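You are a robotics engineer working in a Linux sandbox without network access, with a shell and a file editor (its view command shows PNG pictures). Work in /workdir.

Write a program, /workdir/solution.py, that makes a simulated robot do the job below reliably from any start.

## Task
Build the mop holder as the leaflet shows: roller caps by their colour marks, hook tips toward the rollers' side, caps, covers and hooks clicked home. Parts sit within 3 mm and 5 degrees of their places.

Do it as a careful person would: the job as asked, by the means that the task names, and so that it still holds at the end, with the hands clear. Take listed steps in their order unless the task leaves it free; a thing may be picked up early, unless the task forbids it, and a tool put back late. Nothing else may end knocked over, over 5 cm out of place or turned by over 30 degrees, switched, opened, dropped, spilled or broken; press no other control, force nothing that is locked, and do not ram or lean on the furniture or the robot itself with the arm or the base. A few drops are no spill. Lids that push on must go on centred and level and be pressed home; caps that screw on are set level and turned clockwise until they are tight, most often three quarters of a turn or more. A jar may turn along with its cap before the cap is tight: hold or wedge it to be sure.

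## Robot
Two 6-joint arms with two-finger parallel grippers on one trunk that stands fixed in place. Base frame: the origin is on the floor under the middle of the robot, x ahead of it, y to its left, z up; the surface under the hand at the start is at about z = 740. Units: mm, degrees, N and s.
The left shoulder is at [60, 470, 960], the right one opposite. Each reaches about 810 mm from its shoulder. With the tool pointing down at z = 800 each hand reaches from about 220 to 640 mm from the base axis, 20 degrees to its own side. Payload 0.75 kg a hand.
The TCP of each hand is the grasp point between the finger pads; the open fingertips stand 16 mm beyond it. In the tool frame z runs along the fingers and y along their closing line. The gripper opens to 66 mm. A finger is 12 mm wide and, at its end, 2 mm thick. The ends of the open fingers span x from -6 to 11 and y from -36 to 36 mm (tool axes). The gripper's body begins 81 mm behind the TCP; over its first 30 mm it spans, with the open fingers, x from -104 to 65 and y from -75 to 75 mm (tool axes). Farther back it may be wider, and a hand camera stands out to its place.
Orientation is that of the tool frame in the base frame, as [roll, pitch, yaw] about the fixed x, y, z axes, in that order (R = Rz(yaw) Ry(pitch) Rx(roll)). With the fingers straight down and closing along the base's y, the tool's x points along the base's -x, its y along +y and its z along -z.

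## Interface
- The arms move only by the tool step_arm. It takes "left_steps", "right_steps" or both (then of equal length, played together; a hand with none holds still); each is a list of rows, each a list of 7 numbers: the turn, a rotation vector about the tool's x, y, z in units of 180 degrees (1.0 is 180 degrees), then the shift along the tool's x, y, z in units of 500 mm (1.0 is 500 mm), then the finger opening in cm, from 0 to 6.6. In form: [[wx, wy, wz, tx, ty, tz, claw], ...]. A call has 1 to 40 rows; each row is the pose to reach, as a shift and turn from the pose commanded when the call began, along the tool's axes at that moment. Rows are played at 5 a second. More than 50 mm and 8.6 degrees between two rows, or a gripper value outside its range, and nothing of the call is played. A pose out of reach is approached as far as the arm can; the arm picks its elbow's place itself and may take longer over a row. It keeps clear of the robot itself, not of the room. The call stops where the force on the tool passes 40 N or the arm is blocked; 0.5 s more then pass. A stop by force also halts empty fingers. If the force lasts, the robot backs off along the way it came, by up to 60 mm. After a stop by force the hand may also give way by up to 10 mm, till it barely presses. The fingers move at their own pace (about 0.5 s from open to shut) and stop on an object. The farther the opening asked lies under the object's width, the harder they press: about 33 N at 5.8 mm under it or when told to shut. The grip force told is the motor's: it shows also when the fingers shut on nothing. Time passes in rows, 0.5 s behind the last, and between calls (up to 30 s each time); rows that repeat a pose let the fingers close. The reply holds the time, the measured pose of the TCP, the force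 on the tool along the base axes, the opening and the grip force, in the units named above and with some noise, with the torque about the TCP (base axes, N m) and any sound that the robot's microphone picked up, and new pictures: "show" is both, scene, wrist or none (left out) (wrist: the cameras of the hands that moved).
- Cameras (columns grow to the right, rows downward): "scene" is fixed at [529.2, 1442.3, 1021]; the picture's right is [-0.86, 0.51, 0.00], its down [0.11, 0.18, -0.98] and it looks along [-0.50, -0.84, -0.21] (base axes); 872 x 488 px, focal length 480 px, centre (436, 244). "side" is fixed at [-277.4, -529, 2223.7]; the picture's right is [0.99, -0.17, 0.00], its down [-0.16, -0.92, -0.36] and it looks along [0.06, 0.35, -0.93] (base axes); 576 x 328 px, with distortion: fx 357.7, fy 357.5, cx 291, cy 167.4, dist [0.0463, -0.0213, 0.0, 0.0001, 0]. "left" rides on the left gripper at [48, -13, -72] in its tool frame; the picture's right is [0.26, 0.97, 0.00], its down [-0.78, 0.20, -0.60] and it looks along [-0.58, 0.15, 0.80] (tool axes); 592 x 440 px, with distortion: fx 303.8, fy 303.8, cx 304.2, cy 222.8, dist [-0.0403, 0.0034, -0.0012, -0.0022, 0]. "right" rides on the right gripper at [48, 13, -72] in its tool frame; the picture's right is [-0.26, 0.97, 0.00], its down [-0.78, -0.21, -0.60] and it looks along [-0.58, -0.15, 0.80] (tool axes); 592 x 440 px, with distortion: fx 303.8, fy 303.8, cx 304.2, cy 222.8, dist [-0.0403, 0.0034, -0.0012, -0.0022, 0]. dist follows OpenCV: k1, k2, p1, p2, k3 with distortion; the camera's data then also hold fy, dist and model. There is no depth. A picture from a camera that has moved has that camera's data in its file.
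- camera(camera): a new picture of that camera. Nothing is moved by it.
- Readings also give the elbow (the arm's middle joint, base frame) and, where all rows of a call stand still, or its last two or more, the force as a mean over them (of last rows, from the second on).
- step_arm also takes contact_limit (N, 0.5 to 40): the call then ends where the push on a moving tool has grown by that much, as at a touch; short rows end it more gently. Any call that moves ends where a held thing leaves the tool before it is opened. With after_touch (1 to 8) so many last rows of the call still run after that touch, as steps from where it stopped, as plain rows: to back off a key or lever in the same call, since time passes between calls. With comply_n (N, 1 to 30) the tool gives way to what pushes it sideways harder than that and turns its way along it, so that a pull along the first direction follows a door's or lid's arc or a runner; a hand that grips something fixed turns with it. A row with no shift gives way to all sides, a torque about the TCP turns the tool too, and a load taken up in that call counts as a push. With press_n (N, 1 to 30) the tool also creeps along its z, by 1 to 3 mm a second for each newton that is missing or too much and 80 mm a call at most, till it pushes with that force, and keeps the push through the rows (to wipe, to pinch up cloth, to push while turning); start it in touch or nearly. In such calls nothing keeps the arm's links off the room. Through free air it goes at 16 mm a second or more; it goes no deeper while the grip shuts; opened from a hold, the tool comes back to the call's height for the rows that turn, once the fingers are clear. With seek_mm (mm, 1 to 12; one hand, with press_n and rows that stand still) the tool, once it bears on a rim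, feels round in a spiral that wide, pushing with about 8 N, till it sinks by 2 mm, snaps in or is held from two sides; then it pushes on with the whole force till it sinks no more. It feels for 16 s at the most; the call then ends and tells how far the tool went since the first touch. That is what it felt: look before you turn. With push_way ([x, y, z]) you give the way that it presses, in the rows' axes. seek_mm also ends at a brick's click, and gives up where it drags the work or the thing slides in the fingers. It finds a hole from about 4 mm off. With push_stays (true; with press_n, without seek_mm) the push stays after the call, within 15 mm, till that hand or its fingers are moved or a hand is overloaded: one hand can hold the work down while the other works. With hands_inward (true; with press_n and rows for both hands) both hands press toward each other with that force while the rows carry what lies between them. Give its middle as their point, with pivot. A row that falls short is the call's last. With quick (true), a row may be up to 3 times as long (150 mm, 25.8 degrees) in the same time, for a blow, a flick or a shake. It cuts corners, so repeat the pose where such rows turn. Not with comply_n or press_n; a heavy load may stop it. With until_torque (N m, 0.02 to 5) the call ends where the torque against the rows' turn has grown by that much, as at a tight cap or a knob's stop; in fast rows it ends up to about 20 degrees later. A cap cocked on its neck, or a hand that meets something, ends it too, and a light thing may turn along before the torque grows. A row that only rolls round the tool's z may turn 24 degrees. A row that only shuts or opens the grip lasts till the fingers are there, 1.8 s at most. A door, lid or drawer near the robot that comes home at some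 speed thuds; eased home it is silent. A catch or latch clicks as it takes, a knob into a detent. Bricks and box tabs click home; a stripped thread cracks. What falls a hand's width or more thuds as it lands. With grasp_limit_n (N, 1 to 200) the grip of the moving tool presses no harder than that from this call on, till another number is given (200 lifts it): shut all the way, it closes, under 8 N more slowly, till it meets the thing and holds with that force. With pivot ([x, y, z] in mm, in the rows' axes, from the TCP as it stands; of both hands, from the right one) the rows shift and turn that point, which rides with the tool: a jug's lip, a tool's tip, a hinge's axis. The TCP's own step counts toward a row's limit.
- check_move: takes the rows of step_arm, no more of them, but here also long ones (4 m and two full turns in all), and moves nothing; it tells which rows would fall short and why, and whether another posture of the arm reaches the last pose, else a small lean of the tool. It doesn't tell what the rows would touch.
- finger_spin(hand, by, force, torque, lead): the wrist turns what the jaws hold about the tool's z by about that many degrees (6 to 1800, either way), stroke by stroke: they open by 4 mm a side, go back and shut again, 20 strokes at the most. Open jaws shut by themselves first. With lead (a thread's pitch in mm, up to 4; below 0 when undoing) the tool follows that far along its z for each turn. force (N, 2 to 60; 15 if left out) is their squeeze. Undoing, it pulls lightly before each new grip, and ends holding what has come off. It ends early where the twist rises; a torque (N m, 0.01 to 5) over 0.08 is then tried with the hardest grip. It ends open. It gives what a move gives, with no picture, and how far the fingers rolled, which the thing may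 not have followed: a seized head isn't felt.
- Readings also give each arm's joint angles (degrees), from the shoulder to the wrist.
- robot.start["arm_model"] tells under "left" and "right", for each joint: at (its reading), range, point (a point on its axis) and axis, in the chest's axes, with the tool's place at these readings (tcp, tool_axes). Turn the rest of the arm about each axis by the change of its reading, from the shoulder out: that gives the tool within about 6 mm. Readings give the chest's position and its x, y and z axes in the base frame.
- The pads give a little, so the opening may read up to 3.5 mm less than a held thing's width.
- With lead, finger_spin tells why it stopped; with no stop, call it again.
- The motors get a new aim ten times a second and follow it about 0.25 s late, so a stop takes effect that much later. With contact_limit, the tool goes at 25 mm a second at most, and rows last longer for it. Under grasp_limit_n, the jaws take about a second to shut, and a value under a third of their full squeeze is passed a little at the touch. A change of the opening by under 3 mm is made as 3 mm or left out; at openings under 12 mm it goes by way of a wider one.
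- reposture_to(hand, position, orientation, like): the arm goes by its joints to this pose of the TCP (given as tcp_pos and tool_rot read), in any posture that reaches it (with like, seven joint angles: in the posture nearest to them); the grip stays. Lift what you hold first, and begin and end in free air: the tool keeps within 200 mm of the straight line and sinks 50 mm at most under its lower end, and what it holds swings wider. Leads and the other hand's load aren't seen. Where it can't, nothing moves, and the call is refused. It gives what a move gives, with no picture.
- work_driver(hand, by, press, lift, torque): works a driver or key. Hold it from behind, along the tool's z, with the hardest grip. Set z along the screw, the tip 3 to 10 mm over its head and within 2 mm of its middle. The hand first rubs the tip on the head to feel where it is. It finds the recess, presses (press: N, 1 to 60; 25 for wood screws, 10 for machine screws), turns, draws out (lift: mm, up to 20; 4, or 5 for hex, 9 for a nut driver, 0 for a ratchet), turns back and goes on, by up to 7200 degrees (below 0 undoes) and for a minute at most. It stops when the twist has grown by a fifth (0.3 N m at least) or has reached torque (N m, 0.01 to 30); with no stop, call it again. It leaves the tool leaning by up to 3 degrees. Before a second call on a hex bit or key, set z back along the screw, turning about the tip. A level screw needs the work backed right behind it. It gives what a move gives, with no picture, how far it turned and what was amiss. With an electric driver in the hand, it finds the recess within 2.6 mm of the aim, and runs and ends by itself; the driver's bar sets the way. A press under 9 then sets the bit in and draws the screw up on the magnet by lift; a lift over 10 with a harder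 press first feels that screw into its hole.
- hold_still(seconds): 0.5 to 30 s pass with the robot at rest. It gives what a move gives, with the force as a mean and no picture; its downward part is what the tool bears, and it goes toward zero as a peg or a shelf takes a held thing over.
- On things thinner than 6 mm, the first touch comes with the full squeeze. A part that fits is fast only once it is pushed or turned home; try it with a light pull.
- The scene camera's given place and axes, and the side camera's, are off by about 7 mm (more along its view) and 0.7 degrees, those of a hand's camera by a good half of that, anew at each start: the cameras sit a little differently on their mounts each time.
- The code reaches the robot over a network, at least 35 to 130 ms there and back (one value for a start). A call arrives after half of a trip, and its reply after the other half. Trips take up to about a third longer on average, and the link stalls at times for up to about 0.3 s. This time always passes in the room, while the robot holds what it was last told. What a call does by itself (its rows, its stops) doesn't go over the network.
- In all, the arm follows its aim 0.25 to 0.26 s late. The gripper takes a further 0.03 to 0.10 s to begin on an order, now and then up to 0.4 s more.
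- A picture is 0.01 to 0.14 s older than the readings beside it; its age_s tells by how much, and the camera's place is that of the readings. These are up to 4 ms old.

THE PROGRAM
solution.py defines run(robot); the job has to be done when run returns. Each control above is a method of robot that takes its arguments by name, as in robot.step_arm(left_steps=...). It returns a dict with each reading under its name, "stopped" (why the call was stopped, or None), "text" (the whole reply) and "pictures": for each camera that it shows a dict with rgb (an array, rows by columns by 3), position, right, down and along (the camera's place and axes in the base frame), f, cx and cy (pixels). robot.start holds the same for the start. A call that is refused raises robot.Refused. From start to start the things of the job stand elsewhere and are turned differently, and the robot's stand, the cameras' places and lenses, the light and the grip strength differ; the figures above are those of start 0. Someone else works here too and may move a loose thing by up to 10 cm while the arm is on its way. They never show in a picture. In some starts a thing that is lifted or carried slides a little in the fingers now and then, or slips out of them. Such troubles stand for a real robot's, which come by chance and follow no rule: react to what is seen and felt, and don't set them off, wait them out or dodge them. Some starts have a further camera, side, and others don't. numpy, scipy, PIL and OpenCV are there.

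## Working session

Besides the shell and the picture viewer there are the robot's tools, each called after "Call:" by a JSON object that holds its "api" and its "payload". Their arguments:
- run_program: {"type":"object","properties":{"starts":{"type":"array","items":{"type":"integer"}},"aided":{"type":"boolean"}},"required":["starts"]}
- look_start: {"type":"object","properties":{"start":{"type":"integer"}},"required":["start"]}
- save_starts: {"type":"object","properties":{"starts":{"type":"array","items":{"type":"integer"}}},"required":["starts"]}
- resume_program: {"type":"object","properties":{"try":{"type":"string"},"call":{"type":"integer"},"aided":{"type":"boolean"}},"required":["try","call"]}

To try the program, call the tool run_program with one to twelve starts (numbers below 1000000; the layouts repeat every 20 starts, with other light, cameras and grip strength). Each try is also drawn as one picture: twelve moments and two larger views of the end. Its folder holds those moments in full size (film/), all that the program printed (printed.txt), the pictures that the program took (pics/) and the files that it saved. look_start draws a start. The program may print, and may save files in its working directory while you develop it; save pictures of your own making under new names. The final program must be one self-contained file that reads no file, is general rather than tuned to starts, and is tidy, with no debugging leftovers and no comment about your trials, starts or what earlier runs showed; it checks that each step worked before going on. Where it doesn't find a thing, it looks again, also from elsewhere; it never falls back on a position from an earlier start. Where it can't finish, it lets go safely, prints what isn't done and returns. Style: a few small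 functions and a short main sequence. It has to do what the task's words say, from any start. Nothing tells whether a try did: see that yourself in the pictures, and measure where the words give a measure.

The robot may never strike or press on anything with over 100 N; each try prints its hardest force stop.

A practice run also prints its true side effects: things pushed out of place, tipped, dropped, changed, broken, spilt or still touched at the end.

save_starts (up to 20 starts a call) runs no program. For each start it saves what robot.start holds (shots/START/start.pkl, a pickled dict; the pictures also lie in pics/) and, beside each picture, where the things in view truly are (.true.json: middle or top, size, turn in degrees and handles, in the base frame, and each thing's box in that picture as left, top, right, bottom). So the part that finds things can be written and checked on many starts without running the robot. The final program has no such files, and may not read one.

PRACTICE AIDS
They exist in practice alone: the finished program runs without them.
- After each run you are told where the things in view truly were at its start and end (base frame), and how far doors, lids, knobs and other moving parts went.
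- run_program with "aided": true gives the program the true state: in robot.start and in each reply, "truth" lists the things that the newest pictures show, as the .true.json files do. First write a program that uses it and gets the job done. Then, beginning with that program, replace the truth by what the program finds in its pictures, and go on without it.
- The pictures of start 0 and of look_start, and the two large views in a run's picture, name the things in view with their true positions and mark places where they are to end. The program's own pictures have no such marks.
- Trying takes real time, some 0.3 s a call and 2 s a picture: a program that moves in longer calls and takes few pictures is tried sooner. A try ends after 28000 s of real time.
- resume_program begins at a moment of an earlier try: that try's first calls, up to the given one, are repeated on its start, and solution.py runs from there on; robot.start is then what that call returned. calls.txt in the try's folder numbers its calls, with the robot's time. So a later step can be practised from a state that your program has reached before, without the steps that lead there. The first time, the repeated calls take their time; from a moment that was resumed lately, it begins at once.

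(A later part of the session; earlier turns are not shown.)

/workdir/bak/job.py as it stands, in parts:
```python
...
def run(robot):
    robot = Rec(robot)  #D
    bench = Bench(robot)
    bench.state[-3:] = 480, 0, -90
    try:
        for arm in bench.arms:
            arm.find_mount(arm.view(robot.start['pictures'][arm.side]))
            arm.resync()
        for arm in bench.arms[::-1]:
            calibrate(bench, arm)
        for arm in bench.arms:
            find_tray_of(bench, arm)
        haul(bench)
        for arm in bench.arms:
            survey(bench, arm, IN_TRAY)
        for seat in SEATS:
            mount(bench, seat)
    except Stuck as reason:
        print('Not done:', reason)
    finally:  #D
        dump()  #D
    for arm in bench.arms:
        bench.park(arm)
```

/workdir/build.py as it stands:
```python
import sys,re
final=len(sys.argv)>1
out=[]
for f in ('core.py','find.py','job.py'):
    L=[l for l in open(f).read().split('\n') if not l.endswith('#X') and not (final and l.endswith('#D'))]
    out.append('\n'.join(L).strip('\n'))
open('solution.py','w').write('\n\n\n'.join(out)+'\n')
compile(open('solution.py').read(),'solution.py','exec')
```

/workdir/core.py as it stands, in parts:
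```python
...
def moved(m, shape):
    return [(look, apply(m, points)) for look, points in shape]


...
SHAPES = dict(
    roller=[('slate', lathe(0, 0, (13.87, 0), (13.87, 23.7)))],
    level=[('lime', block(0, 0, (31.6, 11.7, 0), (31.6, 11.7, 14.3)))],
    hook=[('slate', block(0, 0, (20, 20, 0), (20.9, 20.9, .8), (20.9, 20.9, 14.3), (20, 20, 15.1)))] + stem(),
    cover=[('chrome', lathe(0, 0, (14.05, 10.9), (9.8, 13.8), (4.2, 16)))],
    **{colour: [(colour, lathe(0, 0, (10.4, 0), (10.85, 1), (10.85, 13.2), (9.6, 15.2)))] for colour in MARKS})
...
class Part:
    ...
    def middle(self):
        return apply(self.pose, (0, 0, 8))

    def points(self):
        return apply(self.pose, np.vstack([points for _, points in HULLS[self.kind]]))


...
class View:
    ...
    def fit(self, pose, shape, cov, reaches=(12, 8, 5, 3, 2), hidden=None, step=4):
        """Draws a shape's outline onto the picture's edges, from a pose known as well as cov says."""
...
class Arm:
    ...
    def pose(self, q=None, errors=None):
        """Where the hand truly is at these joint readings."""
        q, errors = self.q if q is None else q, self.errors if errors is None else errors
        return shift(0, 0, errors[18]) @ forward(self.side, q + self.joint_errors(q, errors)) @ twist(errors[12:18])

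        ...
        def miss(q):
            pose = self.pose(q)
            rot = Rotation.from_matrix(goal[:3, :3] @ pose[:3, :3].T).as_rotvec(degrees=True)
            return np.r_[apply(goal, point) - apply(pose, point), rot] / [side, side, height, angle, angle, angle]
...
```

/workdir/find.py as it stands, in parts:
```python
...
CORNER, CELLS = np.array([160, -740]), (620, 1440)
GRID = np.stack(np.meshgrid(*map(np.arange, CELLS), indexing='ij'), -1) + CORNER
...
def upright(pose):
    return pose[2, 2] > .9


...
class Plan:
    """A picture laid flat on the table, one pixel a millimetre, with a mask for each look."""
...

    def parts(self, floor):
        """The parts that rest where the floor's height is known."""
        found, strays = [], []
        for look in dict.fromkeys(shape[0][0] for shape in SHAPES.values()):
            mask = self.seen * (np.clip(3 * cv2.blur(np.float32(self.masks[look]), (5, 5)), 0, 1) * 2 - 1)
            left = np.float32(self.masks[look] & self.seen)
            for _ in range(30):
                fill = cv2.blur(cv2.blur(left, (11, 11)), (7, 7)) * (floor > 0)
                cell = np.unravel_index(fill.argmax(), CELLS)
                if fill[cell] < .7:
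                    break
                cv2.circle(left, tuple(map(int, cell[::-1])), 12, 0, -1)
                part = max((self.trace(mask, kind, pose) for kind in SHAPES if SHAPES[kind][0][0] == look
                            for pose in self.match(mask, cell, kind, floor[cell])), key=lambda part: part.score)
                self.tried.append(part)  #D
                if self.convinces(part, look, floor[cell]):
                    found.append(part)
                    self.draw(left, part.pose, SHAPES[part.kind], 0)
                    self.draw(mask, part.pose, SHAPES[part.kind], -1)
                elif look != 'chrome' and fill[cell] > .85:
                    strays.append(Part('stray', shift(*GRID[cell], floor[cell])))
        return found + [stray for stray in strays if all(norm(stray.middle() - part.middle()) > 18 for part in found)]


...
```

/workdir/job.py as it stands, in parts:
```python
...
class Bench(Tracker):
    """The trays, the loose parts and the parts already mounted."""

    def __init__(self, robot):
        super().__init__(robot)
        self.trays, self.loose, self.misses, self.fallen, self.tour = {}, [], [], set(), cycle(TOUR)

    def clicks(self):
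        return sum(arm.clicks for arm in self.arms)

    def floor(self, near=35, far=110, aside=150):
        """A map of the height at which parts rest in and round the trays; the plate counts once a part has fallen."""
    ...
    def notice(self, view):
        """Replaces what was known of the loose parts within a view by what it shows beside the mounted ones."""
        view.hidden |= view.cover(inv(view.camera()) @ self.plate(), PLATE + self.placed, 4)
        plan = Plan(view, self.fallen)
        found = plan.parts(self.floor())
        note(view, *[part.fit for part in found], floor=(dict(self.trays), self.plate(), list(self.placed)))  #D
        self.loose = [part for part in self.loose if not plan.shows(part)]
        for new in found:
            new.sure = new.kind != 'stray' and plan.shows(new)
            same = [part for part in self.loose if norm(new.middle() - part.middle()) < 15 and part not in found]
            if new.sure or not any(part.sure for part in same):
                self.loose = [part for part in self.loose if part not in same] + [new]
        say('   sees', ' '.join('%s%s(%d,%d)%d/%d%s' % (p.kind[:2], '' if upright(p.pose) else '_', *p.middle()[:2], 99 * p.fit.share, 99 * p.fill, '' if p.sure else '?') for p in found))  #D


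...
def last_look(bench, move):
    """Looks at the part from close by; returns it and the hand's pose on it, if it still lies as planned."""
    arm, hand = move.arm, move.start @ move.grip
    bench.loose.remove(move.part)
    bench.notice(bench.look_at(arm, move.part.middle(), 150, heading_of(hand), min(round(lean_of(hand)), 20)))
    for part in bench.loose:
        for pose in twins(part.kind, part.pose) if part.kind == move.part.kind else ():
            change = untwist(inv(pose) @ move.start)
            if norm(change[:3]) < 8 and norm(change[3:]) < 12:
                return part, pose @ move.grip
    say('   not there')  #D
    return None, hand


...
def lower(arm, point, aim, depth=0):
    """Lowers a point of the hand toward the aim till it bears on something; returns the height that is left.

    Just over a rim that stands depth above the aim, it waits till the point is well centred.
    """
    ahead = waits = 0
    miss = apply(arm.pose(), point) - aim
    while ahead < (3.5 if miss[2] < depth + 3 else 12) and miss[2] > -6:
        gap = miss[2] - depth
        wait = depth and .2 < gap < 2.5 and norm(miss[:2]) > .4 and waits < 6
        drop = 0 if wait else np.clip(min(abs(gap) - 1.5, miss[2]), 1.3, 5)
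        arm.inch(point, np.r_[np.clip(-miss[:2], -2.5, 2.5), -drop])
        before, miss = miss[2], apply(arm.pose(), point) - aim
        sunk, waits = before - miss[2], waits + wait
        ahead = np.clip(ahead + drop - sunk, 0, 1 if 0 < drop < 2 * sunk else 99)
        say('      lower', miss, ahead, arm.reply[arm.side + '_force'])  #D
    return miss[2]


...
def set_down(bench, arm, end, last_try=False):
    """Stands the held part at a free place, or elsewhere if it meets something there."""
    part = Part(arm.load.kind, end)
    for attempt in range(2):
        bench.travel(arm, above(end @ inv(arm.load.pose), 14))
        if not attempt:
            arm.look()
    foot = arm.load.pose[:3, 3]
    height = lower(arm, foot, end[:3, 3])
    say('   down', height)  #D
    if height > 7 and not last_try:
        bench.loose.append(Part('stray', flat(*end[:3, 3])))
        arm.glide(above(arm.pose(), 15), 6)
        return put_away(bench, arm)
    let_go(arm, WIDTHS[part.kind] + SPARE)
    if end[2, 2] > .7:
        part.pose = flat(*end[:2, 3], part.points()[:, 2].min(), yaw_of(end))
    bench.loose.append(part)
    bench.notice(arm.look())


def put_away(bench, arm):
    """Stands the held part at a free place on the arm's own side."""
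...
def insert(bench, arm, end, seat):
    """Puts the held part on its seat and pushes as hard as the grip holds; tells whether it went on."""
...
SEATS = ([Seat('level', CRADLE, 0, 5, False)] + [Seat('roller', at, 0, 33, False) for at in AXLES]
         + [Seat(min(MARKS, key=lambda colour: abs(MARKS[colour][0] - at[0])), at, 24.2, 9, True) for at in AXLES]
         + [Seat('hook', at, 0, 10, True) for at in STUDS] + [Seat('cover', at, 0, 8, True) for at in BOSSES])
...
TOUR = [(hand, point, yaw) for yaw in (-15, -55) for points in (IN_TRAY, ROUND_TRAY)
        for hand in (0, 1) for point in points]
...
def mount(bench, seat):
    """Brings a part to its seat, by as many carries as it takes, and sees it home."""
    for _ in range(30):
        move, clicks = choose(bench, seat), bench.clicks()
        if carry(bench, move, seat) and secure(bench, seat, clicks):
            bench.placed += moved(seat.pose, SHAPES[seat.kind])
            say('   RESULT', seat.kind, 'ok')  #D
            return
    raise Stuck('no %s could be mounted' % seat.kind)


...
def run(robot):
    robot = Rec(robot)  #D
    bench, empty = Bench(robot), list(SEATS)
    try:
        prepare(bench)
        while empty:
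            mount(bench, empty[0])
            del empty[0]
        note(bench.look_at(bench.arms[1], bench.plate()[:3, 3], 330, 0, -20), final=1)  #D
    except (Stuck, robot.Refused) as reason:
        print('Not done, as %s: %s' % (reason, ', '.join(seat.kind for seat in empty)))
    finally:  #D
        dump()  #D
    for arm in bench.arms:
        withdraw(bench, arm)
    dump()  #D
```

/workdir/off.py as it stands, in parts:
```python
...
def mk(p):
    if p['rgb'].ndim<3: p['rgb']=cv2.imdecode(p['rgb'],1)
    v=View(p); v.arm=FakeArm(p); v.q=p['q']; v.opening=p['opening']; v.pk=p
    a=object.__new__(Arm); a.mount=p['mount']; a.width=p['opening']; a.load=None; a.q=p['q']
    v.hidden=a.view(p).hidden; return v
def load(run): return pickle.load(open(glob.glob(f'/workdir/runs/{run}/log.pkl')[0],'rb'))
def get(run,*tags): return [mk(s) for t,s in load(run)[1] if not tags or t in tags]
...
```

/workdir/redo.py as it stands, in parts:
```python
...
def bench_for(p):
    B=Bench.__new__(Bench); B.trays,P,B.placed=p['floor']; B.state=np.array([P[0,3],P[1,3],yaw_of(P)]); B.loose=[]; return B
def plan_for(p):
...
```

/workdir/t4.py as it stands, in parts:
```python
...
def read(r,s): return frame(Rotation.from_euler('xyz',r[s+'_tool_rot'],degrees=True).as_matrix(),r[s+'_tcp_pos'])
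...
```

View /workdir/v/a.png

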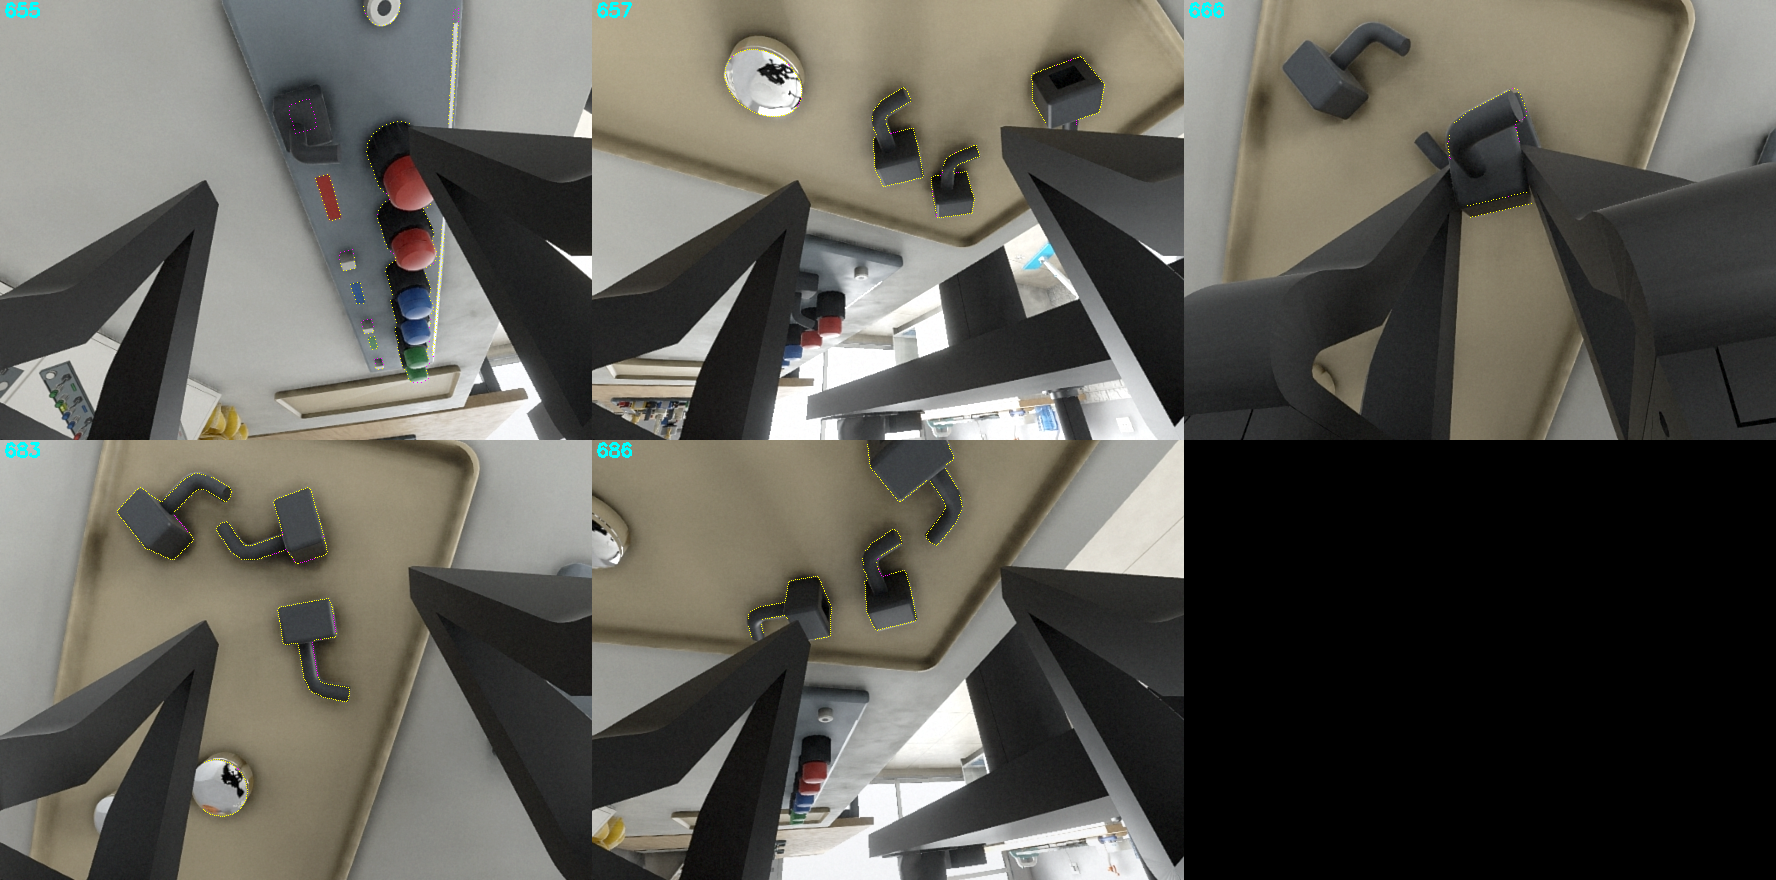

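```bash
cd /workdir && python3 - <<'E'
s=open('job.py').read()
s=s.replace('''    part = Part(arm.load.kind, end)
    for attempt in range(2):
''','''    part = Part(arm.load.kind, end)
    if not last_try and any(norm(other.points() - part.middle(), axis=1).min() < 20 for other in bench.loose):
        return put_away(bench, arm)
    for attempt in range(2):
''')
s=s.replace('''    while ahead < (3.5 if miss[2] < depth + 3 else 12) and miss[2] > -6:''','''    while ahead < (3.5 if miss[2] < depth + 3 else 12) and miss[2] > -6 and arm.reply[arm.side + '_force'][2] < 26:''')
open('job.py','w').write(s)
E
for r in 317 310 311; do echo == $r; grep -v "lower\|push\| plate \|in hand\|sees $\|excess\|heard\|down" runs/032_start$r/log.txt | awk '/no move/{if(!f)print prev2 "\n" prev "\n" $0; f=1; next} f&&/cost/{print; f=0} f&&/sees/{print} {prev2=prev; prev=$0}' | cut -c1-150; done; echo == 305; grep -B2 "not there" runs/032_start305/log.txt | cut -c1-170
```

```text
== 317
 835    sees ro(409,-521)51/89 co(530,-490)88/83 st(432,-518)0/0?
 835    not there
 835 no move for hook
 857    sees co(564,-354)81/65?
 859    sees co(564,-356)99/89? co(530,-490)95/58? st(761,-148)0/0?
 867    sees co(528,-490)88/90 st(409,-524)0/0? st(431,-519)0/0?
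 877    sees co(528,-490)87/96
 879    sees co(563,-356)99/97 co(529,-490)99/58?
 881    sees co(529,-490)95/97 co(563,-355)99/98
 883    sees ho_(407,-525)57/97 co(563,-356)91/98 co(528,-490)87/77?
 883 hook [172.5 -28. ] right cost 135.5 from [ 399.3 -526.2  750.6] to [344.    0.  744.4]  lean -30.0 34.0 yaw 8.2 90.0
== 310
 797    PRESS HOME left 2.2 lean 30.0
 804    RESULT hook ok
 804 no move for hook
 822    sees st(382,-431)0/0?
 828    sees co(564,-377)83/95 co(579,-434)99/99 st(772,-70)0/0? st(779,-51)0/0?
 836    sees ho_(384,-439)84/88? co(564,-378)86/91? co(578,-435)81/85
 836 hook [172.5 -28. ] right cost 45.0 from [ 387.7 -447.1  754.7] to [356.    0.  744.4]  lean -21.9 42.0 yaw 110.8 120.0
== 311
 723    pick [-0.1  0.  -0.4] 
 747    RESULT hook ok
 747 no move for hook
 756    sees st(688,97)0/0?
 766    sees ho_(310,-357)99/94
 766 hook [172.5 -28. ] right cost 43.7 from [ 308.4 -349.2  754.4] to [ 402.  -340.   747.1]  lean -30.0 42.0 yaw -77.9 -60.0
== 305
 273 roller [25. 12.] right cost 1.5 from [298.6   0.5 739.1] to [ 405.1 -102.5  752. ] FINAL lean 5.1 5.0 yaw 60.0 77.5
 277    sees ro(300,-7)97/98
 277    not there
--
 317 roller [90. 12.] left cost 24.2 from [339.2 331.  743.8] to [299.   0. 740.]  lean -0.0 0.0 yaw -30.0 -60.0
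 320    sees ro(339,283)96/88? ro(383,314)92/96 re(476,335)74/82? gr(445,298)75/89
 320    not there
 320 roller [90. 12.] left cost 24.2 from [383.3 314.1 743.2] to [299.   0. 740.]  lean 5.0 5.0 yaw -30.0 -60.0
 323    sees ro(339,283)92/97 ro(396,308)94/97 re(476,335)71/90? gr(446,298)87/94
 323    not there
--
 347 roller [90. 12.] right cost 3.3 from [299.1  -0.2 739.1] to [ 407.7 -177.5  752. ] FINAL lean -9.9 -10.0 yaw -30.0 31.9
 351    sees ro(301,-9)99/98
 351    not there
--
 412 roller [140.  12.] right cost 5.3 from [298.7  -0.3 739.5] to [ 410.1 -227.7  752. ] FINAL lean 20.0 20.0 yaw 60.0 77.0
 416    sees ro(301,-7)99/98
 416    not there
--
 959 cover [-205.   12.] left cost 0.4 from [299.7   0.7 739.8] to [391.7 120.9 752. ] FINAL lean 5.0 5.0 yaw -60.0 -42.2
 963    sees co(297,9)69/90
 963    not there
```

```bash
cd /workdir && grep -v "lower\|push\| plate \|in hand\|sees $\|excess\|heard\|down" runs/032_start317/log.txt | awk '$1>=826 && $1<=836' | cut -c1-170; python3 redo.py 032_start317 835 867 877 032_start310 822
```

```text
 831    RESULT hook ok
 831 hook [172.5 -28. ] right cost 68.3 from [ 401.4 -527.3  750.5] to [ 436.  -390.   747.1]  lean -30.0 42.0 yaw 8.8 120.0
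 833    sees ho_(407,-525)60/98 co(529,-490)86/85
 833    not there
 833 hook [172.5 -28. ] right cost 99.6 from [ 399.7 -526.3  750.7] to [344.    0.  744.4]  lean -22.0 42.0 yaw 7.9 90.0
 835    sees ro(409,-521)51/89 co(530,-490)88/83 st(432,-518)0/0?
 835    not there
 835 no move for hookTraceback (most recent call last):
  File "/workdir/redo.py", line 14, in <module>
    p=S[int(a)]; v,B,P,F=plan_for(p)
                         ~~~~~~~~^^^
  File "/workdir/redo.py", line 9, in plan_for
    v=mk(p); B=bench_for(p); v.hidden|=v.cover(inv(v.camera())@B.plate(),PLATE+B.placed,4); P=Plan(v,TOP.split(",") if TOP else ()); return v,B,P,P.parts(B.floor())
                                                                                                                                                          ~~~~~~~^^
  File "/workdir/job.py", line 67, in floor
    return paint(heights, apply(self.plate(), SLAB), PLATE_TOP * bool(self.fallen))
                                                                      ^^^^^^^^^^^
AttributeError: 'Bench' object has no attribute 'fallen'
```

View /workdir/v/a.png

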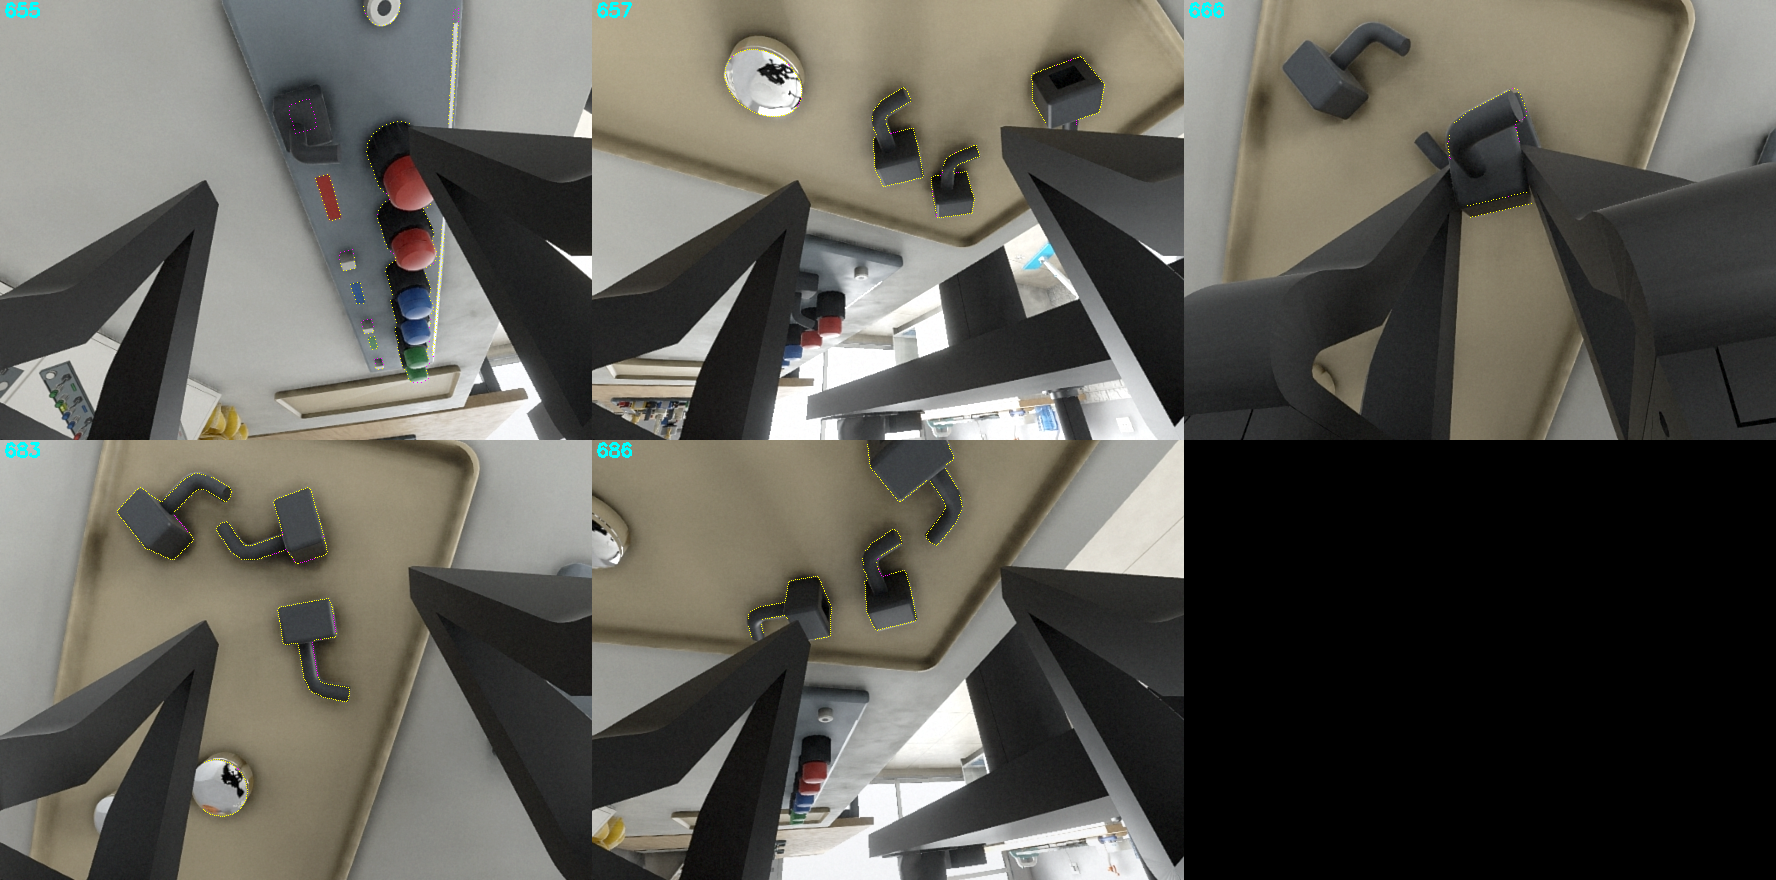

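```bash
cd /workdir && sed -i "s/B.loose=\[\]; return B/B.loose=[]; B.fallen=set(TOP.split(',') if TOP else ()); return B/" redo.py && python3 redo.py 032_start317 833 835 867 032_start310 822 && python3 -c "
import cv2; a=cv2.imread('/workdir/v/a.png'); print(a.shape)"
```

```text
833 ho_(407,-525)60/98 co(529,-490)86/85 3
835 ro(409,-521)51/89 co(530,-490)88/83 st(432,-518)0/0 3
867 co(528,-490)88/90 st(409,-524)0/0 st(431,-519)0/0 ro(409,-520)62/81? ho(420,-519)47/80? 3
822 st(382,-431)0/0 ho_(384,-438)92/38? co(703,8)66/51? co(706,-12)59/50? co(709,-32)63/46? co(712,-54)68/44? co(736,-234)74/44? co(730,-190)72/40? co(716,-82)81/38? co(727,-169)74/39? co(720,-106)81/36? 17
(669, 1800, 3)
```

View /workdir/v/a.png

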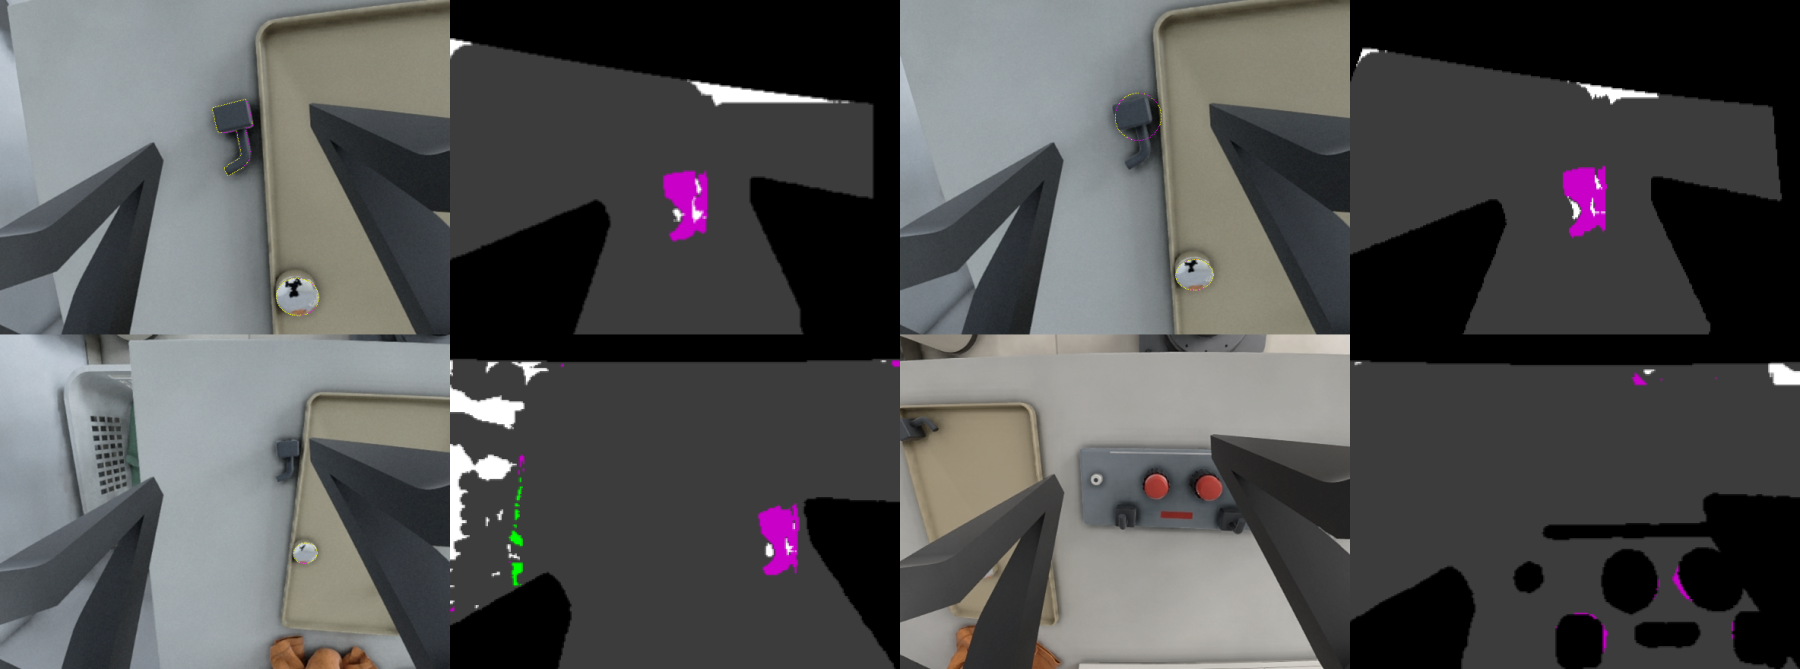

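```bash
cd /workdir && python3 - <<'E'
s=open('find.py').read()
s=s.replace('''    def parts(self, floor):
        """The parts that rest where the floor's height is known."""
        found, strays = [], []
        for look in dict.fromkeys(shape[0][0] for shape in SHAPES.values()):
''','''    def parts(self, floor, kinds):
        """The parts of these kinds that rest where the floor's height is known."""
        found, strays, looks = [], [], {kind: SHAPES[kind][0][0] for kind in kinds}
        for look in dict.fromkeys(looks.values()):
''')
s=s.replace("for kind in SHAPES if SHAPES[kind][0][0] == look","for kind in looks if looks[kind] == look")
open('find.py','w').write(s)
s=open('job.py').read()
s=s.replace("found = plan.parts(self.floor())","found = plan.parts(self.floor(), [seat.kind for seat in self.empty])")
s=s.replace('''    """The trays, the loose parts and the parts already mounted."""''','''    """The trays, the loose parts and the seats that are still empty."""''')
s=s.replace("        self.trays, self.loose, self.misses, self.fallen, self.tour = {}, [], [], set(), cycle(TOUR)\n","        self.trays, self.loose, self.empty = {}, [], list(SEATS)\n        self.misses, self.fallen, self.tour = [], set(), cycle(TOUR)\n")
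s=s.replace("            bench.placed += moved(seat.pose, SHAPES[seat.kind])\n","            bench.placed += moved(seat.pose, SHAPES[seat.kind])\n            bench.empty.remove(seat)\n")
s=s.replace("bench, empty = Bench(robot), list(SEATS)","bench = Bench(robot)")
s=s.replace('''        while empty:
            mount(bench, empty[0])
            del empty[0]
''','''        for seat in SEATS:
            mount(bench, seat)
''')
s=s.replace("for seat in empty)))","for seat in bench.empty)))")
s=s.replace("if norm(change[:3]) < 8 and norm(change[3:]) < 12:","if norm(change[:3]) < 10 and norm(change[3:]) < 12:")
open('job.py','w').write(s)
s=open('redo.py').read()
s=s.replace("P.parts(B.floor())","P.parts(B.floor(),os.environ.get('KINDS',','.join(SHAPES)).split(','))")
open('redo.py','w').write(s)
E
cat > /tmp/wall.py <<'E'
import sys; sys.path.insert(0,'/workdir')
from redo import *
def test(run,at,lo,hi):
    for k,p in [(k,p) for k,p in load(run)[1] if 'floor' in p and lo<=k<=hi]:
        v=mk(p); P=Plan(v); c=tuple(np.array(at)-CORNER)
        if not P.seen[c]: continue
        B=bench_for(p); fl=B.floor(); fl[norm(GRID-at,axis=2)>40]=0
        F=P.parts(fl,['hook'])
        print(run,k,' '.join('%s%s(%d,%d)%d/%d[%d,%d]%s'%(q.kind[:2],'' if upright(q.pose) else '_',*q.middle()[:2],99*q.fit.share,99*q.fill,np.degrees(np.arctan2(*q.pose[1::-1,2])),9*q.pose[2,1],'' if q in F else '?') for q in P.tried))
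test('032_start317',(409,-523),0,886); test('031_start210',(465,-469),0,830)
E
python3 /tmp/wall.py
```

```text
032_start317 77 ho_(409,-526)82/95[8,0]
032_start317 83 ho_(409,-526)61/95[8,8]
032_start317 738 ho(419,-521)38/61[5,0]? ho_(428,-520)32/55[-170,0]?
032_start317 772 
032_start317 833 ho_(407,-525)60/98[7,0]
032_start317 835 ho_(408,-525)55/98[7,0]
032_start317 867 ho(410,-521)50/93[46,0] ho(435,-519)58/35[82,0]?
032_start317 883 ho_(407,-525)57/97[8,0]
032_start317 885 ho_(407,-525)60/98[7,0]
031_start210 69 ho_(466,-468)73/50[-4,0]?
031_start210 75 ho_(466,-469)65/97[-1,0]
031_start210 656 ho_(465,-466)76/71[-3,0]
031_start210 693 ho_(466,-468)74/97[-2,0]
031_start210 752 ho_(464,-469)60/98[-1,0]
031_start210 763 ho_(465,-469)63/98[-1,0]
031_start210 765 ho_(464,-469)57/98[-1,0]
031_start210 775 ho_(465,-469)63/98[-1,0]
031_start210 777 ho_(464,-469)57/98[-1,0]
031_start210 787 ho_(465,-469)63/98[-1,0]
031_start210 789 ho_(464,-468)64/98[-1,0]
031_start210 799 ho_(464,-469)59/98[-1,0]
031_start210 802 ho_(465,-469)67/97[-1,0]
031_start210 812 ho_(465,-469)58/97[-1,0]
031_start210 815 ho_(465,-468)80/98[-1,0]
031_start210 826 ho_(465,-468)83/98[-1,0]
031_start210 829 ho_(465,-469)56/98[-1,0]
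```

```bash
cd /workdir && python3 build.py final && python3 /tmp/lint.py; python3 build.py; cp core.py bak/core_033.py; cp find.py bak/find_033.py; cp job.py bak/job_033.py; ls runs/032_start314 runs/032_start314/film; sed -n 600,604p runs/032_start314/calls.txt | cut -c1-200; grep -c -i "snap\|click" runs/032_start314/calls.txt
```

```text
1384 lines
runs/032_start314:
calls.txt
film
film.png
log.pkl
log.txt
pics
printed.txt
solution.py

runs/032_start314/film:
00_0s.png
01_54s.png
02_90s.png
03_145s.png
04_210s.png
05_329s.png
06_453s.png
07_662s.png
08_774s.png
09_956s.png
10_1123s.png
11_1313s.png
600 792.1 s step_arm
601 793.8 s step_arm
602 794.6 s step_arm
603 795.9 s step_arm
604 797.5 s step_arm
0
```

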